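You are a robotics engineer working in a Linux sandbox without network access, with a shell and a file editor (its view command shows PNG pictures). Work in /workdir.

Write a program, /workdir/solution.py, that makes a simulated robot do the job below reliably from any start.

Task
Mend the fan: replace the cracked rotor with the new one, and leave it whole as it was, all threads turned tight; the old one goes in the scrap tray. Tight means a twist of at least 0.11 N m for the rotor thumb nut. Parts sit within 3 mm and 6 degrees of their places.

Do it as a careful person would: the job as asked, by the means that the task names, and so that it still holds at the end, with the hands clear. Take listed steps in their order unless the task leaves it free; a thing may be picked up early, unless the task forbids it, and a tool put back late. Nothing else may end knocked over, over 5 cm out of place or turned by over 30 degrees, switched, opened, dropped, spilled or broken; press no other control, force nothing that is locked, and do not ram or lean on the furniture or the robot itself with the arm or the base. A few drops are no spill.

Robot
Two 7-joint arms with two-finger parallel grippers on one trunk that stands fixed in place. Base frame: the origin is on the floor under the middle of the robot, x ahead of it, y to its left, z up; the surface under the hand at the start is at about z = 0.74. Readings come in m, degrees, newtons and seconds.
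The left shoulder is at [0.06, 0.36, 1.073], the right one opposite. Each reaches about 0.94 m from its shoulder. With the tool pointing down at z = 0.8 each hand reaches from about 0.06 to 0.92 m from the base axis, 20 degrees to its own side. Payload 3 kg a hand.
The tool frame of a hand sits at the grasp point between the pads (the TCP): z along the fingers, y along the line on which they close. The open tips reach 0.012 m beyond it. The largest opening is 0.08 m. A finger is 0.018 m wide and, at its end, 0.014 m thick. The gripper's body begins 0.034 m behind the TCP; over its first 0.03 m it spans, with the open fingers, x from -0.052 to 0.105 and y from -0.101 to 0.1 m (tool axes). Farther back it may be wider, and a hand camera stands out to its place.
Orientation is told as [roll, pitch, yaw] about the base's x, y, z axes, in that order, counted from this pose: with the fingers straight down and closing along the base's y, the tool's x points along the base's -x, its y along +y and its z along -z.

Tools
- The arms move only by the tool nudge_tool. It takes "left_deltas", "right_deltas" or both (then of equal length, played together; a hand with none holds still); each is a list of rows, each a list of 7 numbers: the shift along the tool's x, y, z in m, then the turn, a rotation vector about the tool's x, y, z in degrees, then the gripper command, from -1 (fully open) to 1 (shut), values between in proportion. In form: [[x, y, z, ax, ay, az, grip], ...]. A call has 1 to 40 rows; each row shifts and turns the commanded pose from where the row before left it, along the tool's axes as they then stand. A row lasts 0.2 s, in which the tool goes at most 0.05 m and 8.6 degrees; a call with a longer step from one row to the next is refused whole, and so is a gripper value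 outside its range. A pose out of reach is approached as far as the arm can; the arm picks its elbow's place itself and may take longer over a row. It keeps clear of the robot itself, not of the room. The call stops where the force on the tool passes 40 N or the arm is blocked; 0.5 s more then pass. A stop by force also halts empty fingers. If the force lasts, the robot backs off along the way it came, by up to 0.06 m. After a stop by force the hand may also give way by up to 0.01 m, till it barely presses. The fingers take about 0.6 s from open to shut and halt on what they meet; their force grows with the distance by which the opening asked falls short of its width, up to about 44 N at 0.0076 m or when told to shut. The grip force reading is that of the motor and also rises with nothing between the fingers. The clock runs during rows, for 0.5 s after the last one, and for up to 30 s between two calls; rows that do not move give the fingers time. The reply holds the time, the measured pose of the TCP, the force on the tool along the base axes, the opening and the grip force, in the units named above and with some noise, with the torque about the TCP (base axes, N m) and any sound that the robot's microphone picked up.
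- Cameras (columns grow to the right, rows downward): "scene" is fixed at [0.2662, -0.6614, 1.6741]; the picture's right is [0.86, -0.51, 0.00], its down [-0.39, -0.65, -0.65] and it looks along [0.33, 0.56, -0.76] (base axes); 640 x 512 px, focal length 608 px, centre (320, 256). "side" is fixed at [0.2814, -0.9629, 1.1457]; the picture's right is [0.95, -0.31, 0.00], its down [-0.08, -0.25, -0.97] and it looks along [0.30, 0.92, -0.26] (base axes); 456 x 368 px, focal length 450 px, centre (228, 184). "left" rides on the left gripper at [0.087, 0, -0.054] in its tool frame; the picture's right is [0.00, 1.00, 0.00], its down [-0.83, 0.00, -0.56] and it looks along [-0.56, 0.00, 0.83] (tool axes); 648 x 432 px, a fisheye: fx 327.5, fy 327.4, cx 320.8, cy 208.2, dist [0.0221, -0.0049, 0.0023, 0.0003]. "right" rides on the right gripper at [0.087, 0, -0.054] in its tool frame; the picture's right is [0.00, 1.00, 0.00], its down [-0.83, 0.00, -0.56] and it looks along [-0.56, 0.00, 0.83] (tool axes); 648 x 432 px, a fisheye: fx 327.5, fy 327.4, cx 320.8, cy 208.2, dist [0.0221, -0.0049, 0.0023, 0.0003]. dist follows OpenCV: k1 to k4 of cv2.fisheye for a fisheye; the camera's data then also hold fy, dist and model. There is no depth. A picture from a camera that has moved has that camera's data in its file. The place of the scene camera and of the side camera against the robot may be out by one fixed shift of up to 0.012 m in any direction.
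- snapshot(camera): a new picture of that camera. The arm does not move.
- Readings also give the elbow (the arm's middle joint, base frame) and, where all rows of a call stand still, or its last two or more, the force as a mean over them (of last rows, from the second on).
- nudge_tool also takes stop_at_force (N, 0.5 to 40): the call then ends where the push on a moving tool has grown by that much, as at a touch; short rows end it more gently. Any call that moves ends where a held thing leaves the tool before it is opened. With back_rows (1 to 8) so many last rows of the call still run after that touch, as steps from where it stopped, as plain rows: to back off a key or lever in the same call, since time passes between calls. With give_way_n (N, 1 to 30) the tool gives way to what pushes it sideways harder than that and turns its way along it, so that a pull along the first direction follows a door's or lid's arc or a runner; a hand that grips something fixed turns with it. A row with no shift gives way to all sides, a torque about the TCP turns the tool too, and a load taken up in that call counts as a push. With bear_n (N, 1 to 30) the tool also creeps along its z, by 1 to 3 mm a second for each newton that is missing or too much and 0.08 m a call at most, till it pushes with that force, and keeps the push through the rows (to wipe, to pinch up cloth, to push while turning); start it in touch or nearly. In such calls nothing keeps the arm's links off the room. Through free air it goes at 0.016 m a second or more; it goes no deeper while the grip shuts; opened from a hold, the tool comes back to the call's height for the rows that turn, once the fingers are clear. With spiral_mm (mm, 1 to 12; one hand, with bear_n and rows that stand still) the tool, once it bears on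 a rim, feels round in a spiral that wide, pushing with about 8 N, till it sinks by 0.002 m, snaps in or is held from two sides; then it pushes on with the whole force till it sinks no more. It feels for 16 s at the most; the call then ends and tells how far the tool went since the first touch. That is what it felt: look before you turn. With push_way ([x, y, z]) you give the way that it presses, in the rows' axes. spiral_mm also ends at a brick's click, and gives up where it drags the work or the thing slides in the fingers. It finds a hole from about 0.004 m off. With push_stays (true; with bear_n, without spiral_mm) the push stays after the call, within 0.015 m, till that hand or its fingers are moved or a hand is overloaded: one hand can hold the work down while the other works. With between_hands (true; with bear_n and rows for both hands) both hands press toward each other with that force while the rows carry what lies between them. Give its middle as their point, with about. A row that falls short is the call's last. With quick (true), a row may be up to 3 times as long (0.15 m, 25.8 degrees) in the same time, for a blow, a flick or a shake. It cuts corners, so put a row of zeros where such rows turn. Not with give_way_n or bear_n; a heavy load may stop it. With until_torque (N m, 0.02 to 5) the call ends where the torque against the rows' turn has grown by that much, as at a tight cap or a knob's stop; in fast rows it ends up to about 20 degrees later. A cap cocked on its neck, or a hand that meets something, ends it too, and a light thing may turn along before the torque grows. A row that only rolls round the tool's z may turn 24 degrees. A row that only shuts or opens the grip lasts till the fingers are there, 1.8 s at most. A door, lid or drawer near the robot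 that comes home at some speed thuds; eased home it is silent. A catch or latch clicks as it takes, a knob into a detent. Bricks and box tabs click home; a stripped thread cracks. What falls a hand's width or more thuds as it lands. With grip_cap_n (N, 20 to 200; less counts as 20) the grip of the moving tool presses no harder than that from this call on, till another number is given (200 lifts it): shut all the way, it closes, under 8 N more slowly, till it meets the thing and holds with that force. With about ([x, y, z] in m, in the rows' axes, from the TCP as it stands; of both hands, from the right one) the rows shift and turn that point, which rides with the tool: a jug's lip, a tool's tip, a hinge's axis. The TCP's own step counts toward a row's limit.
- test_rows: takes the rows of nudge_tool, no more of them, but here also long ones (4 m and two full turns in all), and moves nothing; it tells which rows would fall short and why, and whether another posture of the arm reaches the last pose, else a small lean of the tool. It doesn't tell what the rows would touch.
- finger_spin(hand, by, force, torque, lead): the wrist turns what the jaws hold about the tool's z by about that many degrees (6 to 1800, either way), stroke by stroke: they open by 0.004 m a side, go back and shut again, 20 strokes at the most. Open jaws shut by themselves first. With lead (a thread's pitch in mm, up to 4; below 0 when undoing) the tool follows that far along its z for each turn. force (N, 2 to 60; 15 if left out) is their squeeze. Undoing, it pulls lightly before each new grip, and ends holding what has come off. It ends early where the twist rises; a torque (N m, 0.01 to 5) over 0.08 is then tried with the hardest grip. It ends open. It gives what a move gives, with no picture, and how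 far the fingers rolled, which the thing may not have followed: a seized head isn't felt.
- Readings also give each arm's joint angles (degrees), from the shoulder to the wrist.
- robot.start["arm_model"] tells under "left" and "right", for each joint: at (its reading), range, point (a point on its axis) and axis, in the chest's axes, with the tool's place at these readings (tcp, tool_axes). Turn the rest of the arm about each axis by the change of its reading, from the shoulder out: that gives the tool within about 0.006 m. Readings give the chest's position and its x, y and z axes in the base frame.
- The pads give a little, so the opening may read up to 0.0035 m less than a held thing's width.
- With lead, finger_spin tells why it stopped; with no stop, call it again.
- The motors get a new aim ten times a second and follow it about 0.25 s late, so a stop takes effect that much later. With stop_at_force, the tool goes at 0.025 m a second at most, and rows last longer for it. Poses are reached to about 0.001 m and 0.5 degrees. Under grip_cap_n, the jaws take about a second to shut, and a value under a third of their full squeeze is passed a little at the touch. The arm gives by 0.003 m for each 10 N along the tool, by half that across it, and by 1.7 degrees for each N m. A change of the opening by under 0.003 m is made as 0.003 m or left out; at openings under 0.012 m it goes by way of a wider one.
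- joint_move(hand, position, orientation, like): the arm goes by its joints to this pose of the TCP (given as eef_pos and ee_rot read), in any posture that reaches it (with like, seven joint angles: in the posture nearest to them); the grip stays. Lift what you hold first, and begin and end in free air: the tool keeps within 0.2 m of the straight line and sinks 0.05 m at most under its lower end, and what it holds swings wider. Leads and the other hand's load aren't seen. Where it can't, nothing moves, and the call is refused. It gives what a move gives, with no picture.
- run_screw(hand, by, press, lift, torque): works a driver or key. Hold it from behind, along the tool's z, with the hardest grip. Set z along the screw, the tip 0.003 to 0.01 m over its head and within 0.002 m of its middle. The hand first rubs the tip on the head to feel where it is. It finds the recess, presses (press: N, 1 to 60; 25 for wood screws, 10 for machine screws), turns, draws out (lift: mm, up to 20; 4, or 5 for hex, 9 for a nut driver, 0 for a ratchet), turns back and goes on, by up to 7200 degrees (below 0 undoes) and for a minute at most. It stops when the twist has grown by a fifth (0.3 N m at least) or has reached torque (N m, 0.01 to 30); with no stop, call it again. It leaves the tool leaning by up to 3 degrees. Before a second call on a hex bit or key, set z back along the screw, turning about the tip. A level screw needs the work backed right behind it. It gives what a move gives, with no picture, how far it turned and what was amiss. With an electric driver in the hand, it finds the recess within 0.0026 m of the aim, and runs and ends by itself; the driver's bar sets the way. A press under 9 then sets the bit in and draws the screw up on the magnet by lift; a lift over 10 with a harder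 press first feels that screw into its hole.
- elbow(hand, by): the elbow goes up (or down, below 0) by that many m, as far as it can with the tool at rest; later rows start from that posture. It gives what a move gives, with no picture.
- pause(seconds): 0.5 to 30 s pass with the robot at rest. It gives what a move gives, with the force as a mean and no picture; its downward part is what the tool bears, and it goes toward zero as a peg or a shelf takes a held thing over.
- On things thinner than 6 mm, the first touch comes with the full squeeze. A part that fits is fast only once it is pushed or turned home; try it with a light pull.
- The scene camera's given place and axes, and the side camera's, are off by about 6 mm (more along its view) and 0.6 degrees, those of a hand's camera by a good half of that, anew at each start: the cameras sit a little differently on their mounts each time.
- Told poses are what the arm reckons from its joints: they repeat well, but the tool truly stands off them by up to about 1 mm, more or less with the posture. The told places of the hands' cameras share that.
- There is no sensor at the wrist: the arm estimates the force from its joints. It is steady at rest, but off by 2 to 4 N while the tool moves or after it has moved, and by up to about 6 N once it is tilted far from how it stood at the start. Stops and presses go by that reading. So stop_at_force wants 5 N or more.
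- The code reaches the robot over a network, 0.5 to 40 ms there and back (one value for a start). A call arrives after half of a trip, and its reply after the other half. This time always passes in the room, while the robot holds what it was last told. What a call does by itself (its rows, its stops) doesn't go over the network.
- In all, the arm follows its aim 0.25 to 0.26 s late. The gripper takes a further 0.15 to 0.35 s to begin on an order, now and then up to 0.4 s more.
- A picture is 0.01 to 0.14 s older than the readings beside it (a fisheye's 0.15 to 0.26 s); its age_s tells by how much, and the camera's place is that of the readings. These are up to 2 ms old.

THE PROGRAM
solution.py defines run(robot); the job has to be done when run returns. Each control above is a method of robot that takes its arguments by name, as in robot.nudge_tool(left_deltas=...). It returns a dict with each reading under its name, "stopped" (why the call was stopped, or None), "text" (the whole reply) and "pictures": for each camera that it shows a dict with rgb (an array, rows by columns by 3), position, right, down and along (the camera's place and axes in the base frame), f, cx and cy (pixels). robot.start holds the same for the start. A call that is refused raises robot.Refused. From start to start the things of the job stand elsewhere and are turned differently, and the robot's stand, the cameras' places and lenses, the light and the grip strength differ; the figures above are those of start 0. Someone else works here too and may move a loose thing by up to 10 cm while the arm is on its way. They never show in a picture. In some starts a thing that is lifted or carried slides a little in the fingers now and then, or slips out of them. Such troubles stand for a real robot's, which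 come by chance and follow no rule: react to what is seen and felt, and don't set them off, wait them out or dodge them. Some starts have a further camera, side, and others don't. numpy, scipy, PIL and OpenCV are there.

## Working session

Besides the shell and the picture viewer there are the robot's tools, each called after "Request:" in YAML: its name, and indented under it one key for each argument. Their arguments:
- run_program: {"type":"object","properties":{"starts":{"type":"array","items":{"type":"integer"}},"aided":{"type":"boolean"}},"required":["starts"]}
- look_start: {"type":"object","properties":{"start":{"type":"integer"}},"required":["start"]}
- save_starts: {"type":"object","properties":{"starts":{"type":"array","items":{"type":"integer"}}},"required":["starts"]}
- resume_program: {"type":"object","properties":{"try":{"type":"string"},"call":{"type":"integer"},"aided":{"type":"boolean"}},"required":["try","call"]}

Start 0 reads:
time_s: 0.0
left_eef_pos: [0.5204, 0.2792, 1.0967]
left_ee_rot: [-0.1, 0.0, 0.1]
left_wrist_force: [-0.1, 0.2, 0.0]
left_moment: [-0.02, 0.0, 0.0]
left_gripper_width: 0.08
left_finger_force: 0.1
left_joint angles: [3.7, -15.0, 5.8, 131.2, 1.8, 63.7, 8.6]
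left_elbow: [0.057, 0.3518, 1.3991]
right_eef_pos: [0.6171, -0.144, 1.1818]
right_ee_rot: [0.0, 0.0, 0.0]
right_wrist_force: [0.0, 0.0, 0.0]
right_moment: [0.0, 0.01, 0.0]
right_gripper_width: 0.08
right_finger_force: 0.0
right_joint angles: [16.1, 6.4, 5.4, 94.2, -0.6, 79.5, 21.6]
right_elbow: [0.1699, -0.3199, 1.3779]
chest position: [-0.0001, -0.0001, 1.0731]
chest axes: [[1.0, 0.0, 0.0], [0.0, 1.0, 0.0], [0.0, 0.0, 1.0]]
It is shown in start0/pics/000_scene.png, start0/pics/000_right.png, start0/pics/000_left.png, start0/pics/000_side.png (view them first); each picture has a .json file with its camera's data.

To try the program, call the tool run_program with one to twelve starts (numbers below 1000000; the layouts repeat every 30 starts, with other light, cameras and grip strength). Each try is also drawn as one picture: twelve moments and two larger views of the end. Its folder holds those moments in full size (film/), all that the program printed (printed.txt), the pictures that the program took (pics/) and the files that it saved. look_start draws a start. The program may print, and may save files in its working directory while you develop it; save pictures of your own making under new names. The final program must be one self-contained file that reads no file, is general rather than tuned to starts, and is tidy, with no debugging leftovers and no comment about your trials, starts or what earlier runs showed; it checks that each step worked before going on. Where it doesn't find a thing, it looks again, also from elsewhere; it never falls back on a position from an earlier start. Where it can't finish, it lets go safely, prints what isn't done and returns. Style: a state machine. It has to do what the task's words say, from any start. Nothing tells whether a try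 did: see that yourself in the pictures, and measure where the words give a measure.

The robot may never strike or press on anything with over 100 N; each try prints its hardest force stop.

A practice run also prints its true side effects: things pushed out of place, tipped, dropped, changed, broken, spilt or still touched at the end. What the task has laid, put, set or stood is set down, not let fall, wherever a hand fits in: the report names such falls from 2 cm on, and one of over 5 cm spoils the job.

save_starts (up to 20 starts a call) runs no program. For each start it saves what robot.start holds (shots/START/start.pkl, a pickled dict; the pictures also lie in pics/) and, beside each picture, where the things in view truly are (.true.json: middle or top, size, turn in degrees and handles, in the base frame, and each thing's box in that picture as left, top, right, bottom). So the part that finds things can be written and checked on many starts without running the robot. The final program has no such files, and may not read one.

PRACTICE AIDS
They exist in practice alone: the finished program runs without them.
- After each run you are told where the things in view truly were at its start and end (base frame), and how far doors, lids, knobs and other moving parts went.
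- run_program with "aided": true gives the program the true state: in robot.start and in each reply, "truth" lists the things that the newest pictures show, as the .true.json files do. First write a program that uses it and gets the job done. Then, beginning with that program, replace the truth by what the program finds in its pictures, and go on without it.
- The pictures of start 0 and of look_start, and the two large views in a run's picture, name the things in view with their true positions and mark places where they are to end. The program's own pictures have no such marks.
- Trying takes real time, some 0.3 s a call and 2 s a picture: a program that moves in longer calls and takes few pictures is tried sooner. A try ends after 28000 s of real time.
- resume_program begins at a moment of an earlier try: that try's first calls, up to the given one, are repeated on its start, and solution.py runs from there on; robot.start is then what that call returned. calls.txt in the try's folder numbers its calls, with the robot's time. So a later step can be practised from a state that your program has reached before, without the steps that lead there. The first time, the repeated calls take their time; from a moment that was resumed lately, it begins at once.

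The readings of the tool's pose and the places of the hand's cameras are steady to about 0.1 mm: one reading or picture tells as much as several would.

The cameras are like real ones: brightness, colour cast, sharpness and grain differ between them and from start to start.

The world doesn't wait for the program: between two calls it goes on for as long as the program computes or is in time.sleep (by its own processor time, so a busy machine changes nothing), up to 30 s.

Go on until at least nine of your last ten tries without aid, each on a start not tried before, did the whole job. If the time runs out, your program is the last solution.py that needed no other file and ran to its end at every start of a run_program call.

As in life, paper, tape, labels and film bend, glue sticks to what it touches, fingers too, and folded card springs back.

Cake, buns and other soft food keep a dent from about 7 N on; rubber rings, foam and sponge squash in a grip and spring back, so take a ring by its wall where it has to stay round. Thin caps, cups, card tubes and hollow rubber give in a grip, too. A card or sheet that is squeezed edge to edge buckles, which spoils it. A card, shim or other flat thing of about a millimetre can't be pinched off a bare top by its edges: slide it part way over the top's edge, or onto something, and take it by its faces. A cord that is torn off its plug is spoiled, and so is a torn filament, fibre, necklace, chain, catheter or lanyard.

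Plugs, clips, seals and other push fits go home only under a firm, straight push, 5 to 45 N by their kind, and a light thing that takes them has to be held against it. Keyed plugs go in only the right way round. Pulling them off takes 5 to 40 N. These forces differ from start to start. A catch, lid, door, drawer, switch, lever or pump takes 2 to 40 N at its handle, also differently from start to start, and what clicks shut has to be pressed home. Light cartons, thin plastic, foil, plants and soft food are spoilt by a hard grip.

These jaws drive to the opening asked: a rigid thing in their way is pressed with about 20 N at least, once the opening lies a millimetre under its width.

```bash
cd /workdir; ls -laR . | head -50; for f in start0/pics/*.json; do echo $f; cat $f; echo; done; nproc; python3 -c "import cv2, scipy, numpy; print(cv2.__version__, scipy.__version__, numpy.__version__)"; python3 --version
```

```text
.:
total 16
drwxr-xr-x  4 agent agent 4096 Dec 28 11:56 .
drwxr-xr-x 22 root  root  4096 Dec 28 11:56 ..
drwxr-xr-x  2 agent agent 4096 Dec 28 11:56 pics
drwxr-xr-x  3 agent agent 4096 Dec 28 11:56 start0

./pics:
total 8
drwxr-xr-x 2 agent agent 4096 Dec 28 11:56 .
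drwxr-xr-x 4 agent agent 4096 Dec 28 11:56 ..

./start0:
total 12
drwxr-xr-x 3 agent agent 4096 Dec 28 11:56 .
drwxr-xr-x 4 agent agent 4096 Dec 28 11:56 ..
drwxr-xr-x 2 agent agent 4096 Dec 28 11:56 pics

./start0/pics:
total 1352
drwxr-xr-x 2 agent agent   4096 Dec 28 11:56 .
drwxr-xr-x 3 agent agent   4096 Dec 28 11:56 ..
-rw-r--r-- 1 agent agent    272 Jan  1  1970 000_left.json
-rw-r--r-- 1 agent agent 357998 Jan  1  1970 000_left.png
-rw-r--r-- 1 agent agent    267 Jan  1  1970 000_right.json
-rw-r--r-- 1 agent agent 330040 Jan  1  1970 000_right.png
-rw-r--r-- 1 agent agent    198 Jan  1  1970 000_scene.json
-rw-r--r-- 1 agent agent 404263 Jan  1  1970 000_scene.png
-rw-r--r-- 1 agent agent    196 Jan  1  1970 000_side.json
-rw-r--r-- 1 agent agent 259694 Jan  1  1970 000_side.png
start0/pics/000_left.json
{"position": [0.4334, 0.2794, 1.1503], "right": [-0.0007, 1.0, -0.0025], "down": [0.8279, 0.002, 0.5608], "along": [0.5608, -0.0017, -0.8279], "f": 327.5, "cx": 320.8, "cy": 208.2, "fy": 327.4, "dist": [0.0221, -0.0049, 0.0023, 0.0003], "model": "fisheye", "age_s": 0.198}
start0/pics/000_right.json
{"position": [0.5305, -0.1433, 1.2349], "right": [0.0006, 1.0, -0.0008], "down": [0.828, 0.0, 0.5608], "along": [0.5608, -0.001, -0.828], "f": 327.5, "cx": 320.8, "cy": 208.2, "fy": 327.4, "dist": [0.0221, -0.0049, 0.0023, 0.0003], "model": "fisheye", "age_s": 0.196}
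start0/pics/000_scene.json
{"position": [0.2662, -0.6614, 1.6741], "right": [0.8597, -0.5109, 0.0], "down": [-0.3881, -0.653, -0.6504], "along": [0.3323, 0.5591, -0.7596], "f": 608.2, "cx": 320.0, "cy": 256.0, "age_s": 0.024}
start0/pics/000_side.json
{"position": [0.2814, -0.9629, 1.1457], "right": [0.9519, -0.3065, 0.0], "down": [-0.0799, -0.248, -0.9655], "along": [0.2959, 0.919, -0.2605], "f": 449.5, "cx": 228.0, "cy": 184.0, "age_s": 0.05}
2
4.12.0 1.16.1 2.3.5
Python 3.13.15
```

View /workdir/start0/pics/000_scene.png

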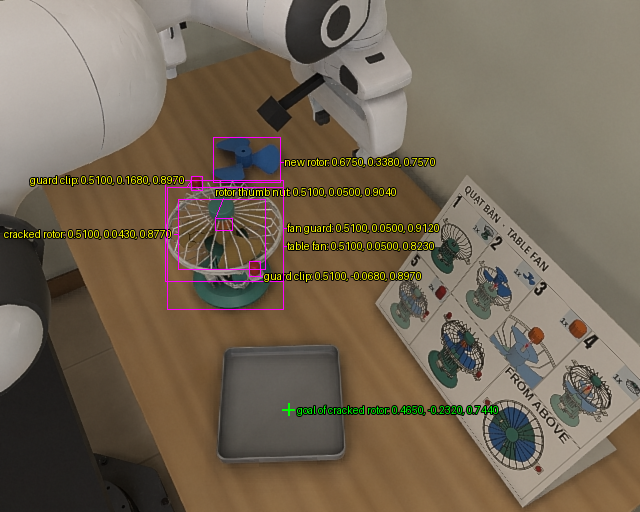

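View /workdir/start0/pics/000_right.png

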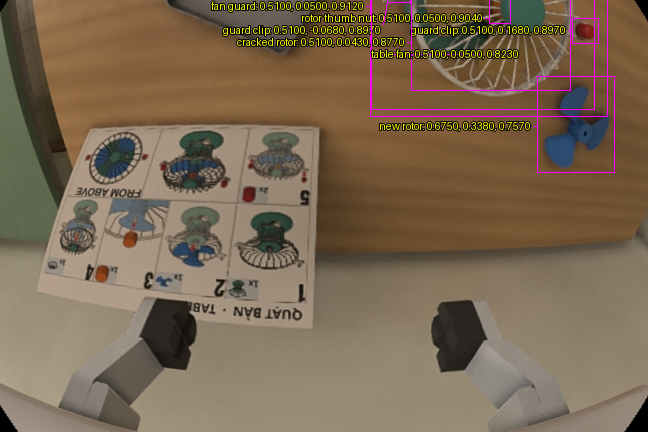

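View /workdir/start0/pics/000_left.png

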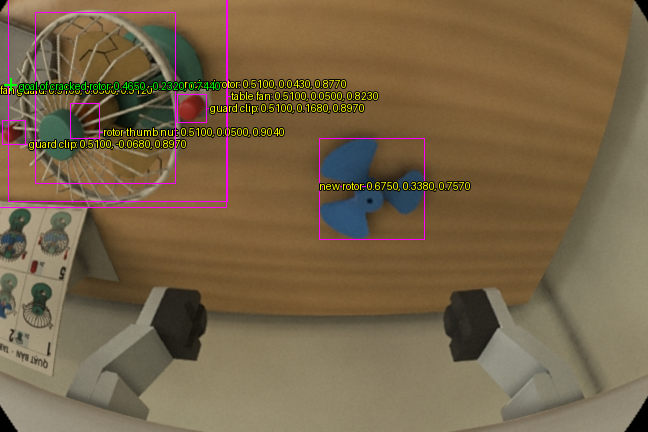

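View /workdir/start0/pics/000_side.png

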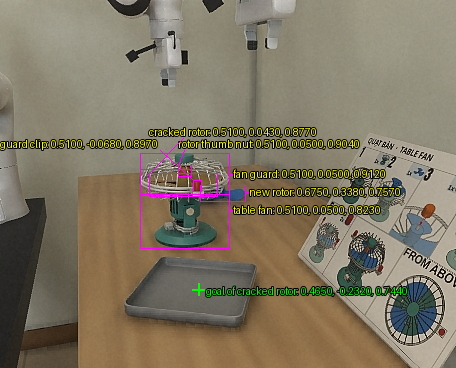

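Request:
save_starts:
  starts: [0,1,2,3,4,5,6,7,8,9,10,11,12,13,14,15,16,17,18,19]

```text
shots/0: start.pkl, pics/000_scene.true.json, pics/000_right.true.json, pics/000_left.true.json, pics/000_side.true.json
shots/1: start.pkl, pics/000_scene.true.json, pics/000_right.true.json, pics/000_left.true.json, pics/000_side.true.json
shots/2: start.pkl, pics/000_scene.true.json, pics/000_right.true.json, pics/000_left.true.json, pics/000_side.true.json
shots/3: start.pkl, pics/000_scene.true.json, pics/000_right.true.json, pics/000_left.true.json, pics/000_side.true.json
shots/4: start.pkl, pics/000_scene.true.json, pics/000_right.true.json, pics/000_left.true.json, pics/000_side.true.json
shots/5: start.pkl, pics/000_scene.true.json, pics/000_right.true.json, pics/000_left.true.json, pics/000_side.true.json
shots/6: start.pkl, pics/000_scene.true.json, pics/000_right.true.json, pics/000_left.true.json, pics/000_side.true.json
shots/7: start.pkl, pics/000_scene.true.json, pics/000_right.true.json, pics/000_left.true.json, pics/000_side.true.json
shots/8: start.pkl, pics/000_scene.true.json, pics/000_right.true.json, pics/000_left.true.json, pics/000_side.true.json
shots/9: start.pkl, pics/000_scene.true.json, pics/000_right.true.json, pics/000_left.true.json, pics/000_side.true.json
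shots/10: start.pkl, pics/000_scene.true.json, pics/000_right.true.json, pics/000_left.true.json, pics/000_side.true.json
shots/11: start.pkl, pics/000_scene.true.json, pics/000_right.true.json, pics/000_left.true.json, pics/000_side.true.json
shots/12: start.pkl, pics/000_scene.true.json, pics/000_right.true.json, pics/000_left.true.json, pics/000_side.true.json
shots/13: start.pkl, pics/000_scene.true.json, pics/000_right.true.json, pics/000_left.true.json, pics/000_side.true.json
shots/14: start.pkl, pics/000_scene.true.json, pics/000_right.true.json, pics/000_left.true.json, pics/000_side.true.json
shots/15: start.pkl, pics/000_scene.true.json, pics/000_right.true.json, pics/000_left.true.json, pics/000_side.true.json
shots/16: start.pkl, pics/000_scene.true.json, pics/000_right.true.json, pics/000_left.true.json, pics/000_side.true.json
shots/17: start.pkl, pics/000_scene.true.json, pics/000_right.true.json, pics/000_left.true.json, pics/000_side.true.json
shots/18: start.pkl, pics/000_scene.true.json, pics/000_right.true.json, pics/000_left.true.json, pics/000_side.true.json
shots/19: start.pkl, pics/000_scene.true.json, pics/000_right.true.json, pics/000_left.true.json, pics/000_side.true.json
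```

```bash
cd /workdir; ls -R shots/0 shots/1; cat shots/0/pics/000_scene.true.json; echo; python3 -c "
import pickle
d=pickle.load(open('shots/0/start.pkl','rb'))
for k,v in d.items():
    if k=='pictures':
        for c,p in v.items(): print(c,{a:(b if a!='rgb' else b.shape) for a,b in p.items()})
    else: print(k,repr(v))
"
```

```text
shots/0:
pics
start.pkl

shots/0/pics:
000_left.json
000_left.png
000_left.true.json
000_right.json
000_right.png
000_right.true.json
000_scene.json
000_scene.png
000_scene.true.json
000_side.json
000_side.png
000_side.true.json

shots/1:
pics
start.pkl

shots/1/pics:
000_left.json
000_left.png
000_left.true.json
000_right.json
000_right.png
000_right.true.json
000_scene.json
000_scene.png
000_scene.true.json
000_side.json
000_side.png
000_side.true.json
{"time_s": 0.0, "things": [{"name": "new rotor", "centre": [0.675, 0.338, 0.757], "size": [0.151, 0.162, 0.034], "yaw": -151.0, "tilt": 0, "foot_top_z": [0.74, 0.774], "box": [213, 137, 280, 182]}, {"name": "fan guard", "centre": [0.51, 0.05, 0.912], "size": [0.26, 0.208, 0.058], "yaw": -90.0, "tilt": 0, "foot_top_z": [0.883, 0.941], "box": [165, 180, 283, 281]}, {"name": "rotor thumb nut", "centre": [0.51, 0.05, 0.904], "size": [0.028, 0.028, 0.02], "yaw": -90.0, "tilt": 0, "foot_top_z": [0.894, 0.914], "box": [215, 218, 232, 230]}, {"name": "guard clip", "centre": [0.51, 0.168, 0.897], "size": [0.018, 0.018, 0.02], "yaw": -90.0, "tilt": 0, "foot_top_z": [0.887, 0.907], "box": [191, 176, 202, 190]}, {"name": "guard clip", "centre": [0.51, -0.068, 0.897], "size": [0.018, 0.018, 0.02], "yaw": -90.0, "tilt": 0, "foot_top_z": [0.887, 0.907], "box": [249, 261, 260, 276]}, {"name": "cracked rotor", "centre": [0.51, 0.043, 0.877], "size": [0.151, 0.162, 0.034], "yaw": -90.0, "tilt": 0, "foot_top_z":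 [0.86, 0.894], "box": [178, 199, 265, 269]}, {"name": "tfan scrap", "top": [0.465, -0.232, 0.744], "size": [0.194, 0.194], "yaw": -119.0}, {"name": "table fan", "centre": [0.51, 0.05, 0.823], "size": [0.26, 0.208, 0.166], "yaw": -90.0, "tilt": 0, "foot_top_z": [0.74, 0.906], "box": [167, 187, 283, 309]}]}
stopped None
text 'time_s: 0.0\nleft_eef_pos: [0.5204, 0.2792, 1.0967]\nleft_ee_rot: [-0.1, 0.0, 0.1]\nleft_wrist_force: [-0.1, 0.2, 0.0]\nleft_moment: [-0.02, 0.0, 0.0]\nleft_gripper_width: 0.08\nleft_finger_force: 0.1\nleft_joint angles: [3.7, -15.0, 5.8, 131.2, 1.8, 63.7, 8.6]\nleft_elbow: [0.057, 0.3518, 1.3991]\nright_eef_pos: [0.6171, -0.144, 1.1818]\nright_ee_rot: [0.0, 0.0, 0.0]\nright_wrist_force: [0.0, 0.0, 0.0]\nright_moment: [0.0, 0.01, 0.0]\nright_gripper_width: 0.08\nright_finger_force: 0.0\nright_joint angles: [16.1, 6.4, 5.4, 94.2, -0.6, 79.5, 21.6]\nright_elbow: [0.1699, -0.3199, 1.3779]\nchest position: [-0.0001, -0.0001, 1.0731]\nchest axes: [[1.0, 0.0, 0.0], [0.0, 1.0, 0.0], [0.0, 0.0, 1.0]]'
time_s 0.0
left_eef_pos [0.5204, 0.2792, 1.0967]
left_ee_rot [-0.1, 0.0, 0.1]
left_wrist_force [-0.1, 0.2, 0.0]
left_moment [-0.02, 0.0, 0.0]
left_gripper_width 0.08
left_finger_force 0.1
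left_joint angles [3.7, -15.0, 5.8, 131.2, 1.8, 63.7, 8.6]
left_elbow [0.057, 0.3518, 1.3991]
right_eef_pos [0.6171, -0.144, 1.1818]
right_ee_rot [0.0, 0.0, 0.0]
right_wrist_force [0.0, 0.0, 0.0]
right_moment [0.0, 0.01, 0.0]
right_gripper_width 0.08
right_finger_force 0.0
right_joint angles [16.1, 6.4, 5.4, 94.2, -0.6, 79.5, 21.6]
right_elbow [0.1699, -0.3199, 1.3779]
chest position [-0.0001, -0.0001, 1.0731]
chest axes [[1.0, 0.0, 0.0], [0.0, 1.0, 0.0], [0.0, 0.0, 1.0]]
scene {'position': array([ 0.2662, -0.6614,  1.6741]), 'right': array([ 0.8597, -0.5109,  0.    ]), 'down': array([-0.3881, -0.653 , -0.6504]), 'along': array([ 0.3323,  0.5591, -0.7596]), 'f': 608.2, 'cx': 320.0, 'cy': 256.0, 'age_s': 0.024, 'rgb': (512, 640, 3)}
right {'position': array([ 0.5305, -0.1433,  1.2349]), 'right': array([ 6.e-04,  1.e+00, -8.e-04]), 'down': array([0.828 , 0.    , 0.5608]), 'along': array([ 0.5608, -0.001 , -0.828 ]), 'f': 327.5, 'cx': 320.8, 'cy': 208.2, 'fy': 327.4, 'dist': array([ 0.0221, -0.0049,  0.0023,  0.0003]), 'model': 'fisheye', 'age_s': 0.196, 'rgb': (432, 648, 3)}
left {'position': array([0.4334, 0.2794, 1.1503]), 'right': array([-7.0e-04,  1.0e+00, -2.5e-03]), 'down': array([0.8279, 0.002 , 0.5608]), 'along': array([ 0.5608, -0.0017, -0.8279]), 'f': 327.5, 'cx': 320.8, 'cy': 208.2, 'fy': 327.4, 'dist': array([ 0.0221, -0.0049,  0.0023,  0.0003]), 'model': 'fisheye', 'age_s': 0.198, 'rgb': (432, 648, 3)}
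side {'position': array([ 0.2814, -0.9629,  1.1457]), 'right': array([ 0.9519, -0.3065,  0.    ]), 'down': array([-0.0799, -0.248 , -0.9655]), 'along': array([ 0.2959,  0.919 , -0.2605]), 'f': 449.5, 'cx': 228.0, 'cy': 184.0, 'age_s': 0.05, 'rgb': (368, 456, 3)}
arm_model {'left': {'at': [3.71, -14.99, 5.81, 131.16, 1.77, 63.73, 8.63], 'range': [[-164.0, 164.0], [-99.0, 99.0], [-164.0, 164.0], [6.0, 174.0], [-164.0, 164.0], [-33.0, 179.0], [-209.0, 119.0]], 'point': [[0.06, 0.36, 0.0], [0.06, 0.36, 0.0], [-0.0215, 0.3653, 0.3053], [0.057, 0.3518, 0.3265], [0.4333, 0.2926, 0.2307], [0.4333, 0.2926, 0.2307], [0.5204, 0.2793, 0.1237]], 'axis': [[0.0, 0.0, -1.0], [0.0647, 0.9979, 0.0], [0.258, -0.0167, -0.966], [0.162, 0.9864, 0.0262], [-0.8869, 0.1339, 0.4421], [0.1485, 0.9889, -0.0015], [-0.0003, 0.0016, 1.0]], 'slides': [False, False, False, False, False, False, False], 'tcp': [0.5204, 0.2792, 0.0237], 'tool_axes': [[-1.0, -0.0016, -0.0003], [-0.0016, 1.0, -0.0016], [0.0003, -0.0016, -1.0]]}, 'right': {'at': [16.08, 6.36, 5.43, 94.2, -0.61, 79.46, 21.57], 'range': [[-164.0, 164.0], [-99.0, 99.0], [-164.0, 164.0], [6.0, 174.0], [-164.0, 164.0], [-33.0, 179.0], [-209.0, 119.0]], 'point': [[0.06, -0.36, 0.0], [0.06, -0.36, 0.0], [0.0936, -0.3503, 0.3141], [0.1699, -0.3202, 0.305], [0.5353, -0.1765, 0.3158], [0.5353, -0.1765, 0.3158], [0.6171, -0.1441, 0.2088]], 'axis': [[0.0, 0.0, 1.0], [-0.277, 0.9609, 0.0], [0.1065, 0.0307, 0.9938], [-0.3662, 0.9305, 0.0105], [0.9141, 0.3618, -0.1829], [-0.368, 0.9298, 0.0], [0.0001, 0.0001, -1.0]], 'slides': [False, False, False, False, False, False, False], 'tcp': [0.6171, -0.1441, 0.1088], 'tool_axes': [[-1.0, -0.0004, -0.0001], [-0.0004, 1.0, 0.0001], [0.0001, 0.0001, -1.0]]}}
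```

Request:
save_starts:
  starts: [20,21,22,23,24,25,26,27,28,29,30,31,32,33,34,35,36,37,38,39]

```text
shots/20: start.pkl, pics/000_scene.true.json, pics/000_right.true.json, pics/000_left.true.json, pics/000_side.true.json
shots/21: start.pkl, pics/000_scene.true.json, pics/000_right.true.json, pics/000_left.true.json, pics/000_side.true.json
shots/22: start.pkl, pics/000_scene.true.json, pics/000_right.true.json, pics/000_left.true.json, pics/000_side.true.json
shots/23: start.pkl, pics/000_scene.true.json, pics/000_right.true.json, pics/000_left.true.json, pics/000_side.true.json
shots/24: start.pkl, pics/000_scene.true.json, pics/000_right.true.json, pics/000_left.true.json, pics/000_side.true.json
shots/25: start.pkl, pics/000_scene.true.json, pics/000_right.true.json, pics/000_left.true.json, pics/000_side.true.json
shots/26: start.pkl, pics/000_scene.true.json, pics/000_right.true.json, pics/000_left.true.json, pics/000_side.true.json
shots/27: start.pkl, pics/000_scene.true.json, pics/000_right.true.json, pics/000_left.true.json, pics/000_side.true.json
shots/28: start.pkl, pics/000_scene.true.json, pics/000_right.true.json, pics/000_left.true.json, pics/000_side.true.json
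shots/29: start.pkl, pics/000_scene.true.json, pics/000_right.true.json, pics/000_left.true.json, pics/000_side.true.json
shots/30: start.pkl, pics/000_scene.true.json, pics/000_right.true.json, pics/000_left.true.json, pics/000_side.true.json
shots/31: start.pkl, pics/000_scene.true.json, pics/000_right.true.json, pics/000_left.true.json, pics/000_side.true.json
shots/32: start.pkl, pics/000_scene.true.json, pics/000_right.true.json, pics/000_left.true.json, pics/000_side.true.json
shots/33: start.pkl, pics/000_scene.true.json, pics/000_right.true.json, pics/000_left.true.json, pics/000_side.true.json
shots/34: start.pkl, pics/000_scene.true.json, pics/000_right.true.json, pics/000_left.true.json, pics/000_side.true.json
shots/35: start.pkl, pics/000_scene.true.json, pics/000_right.true.json, pics/000_left.true.json, pics/000_side.true.json
shots/36: start.pkl, pics/000_scene.true.json, pics/000_right.true.json, pics/000_left.true.json, pics/000_side.true.json
shots/37: start.pkl, pics/000_scene.true.json, pics/000_right.true.json, pics/000_left.true.json, pics/000_side.true.json
shots/38: start.pkl, pics/000_scene.true.json, pics/000_right.true.json, pics/000_left.true.json, pics/000_side.true.json
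shots/39: start.pkl, pics/000_scene.true.json, pics/000_right.true.json, pics/000_left.true.json, pics/000_side.true.json
```

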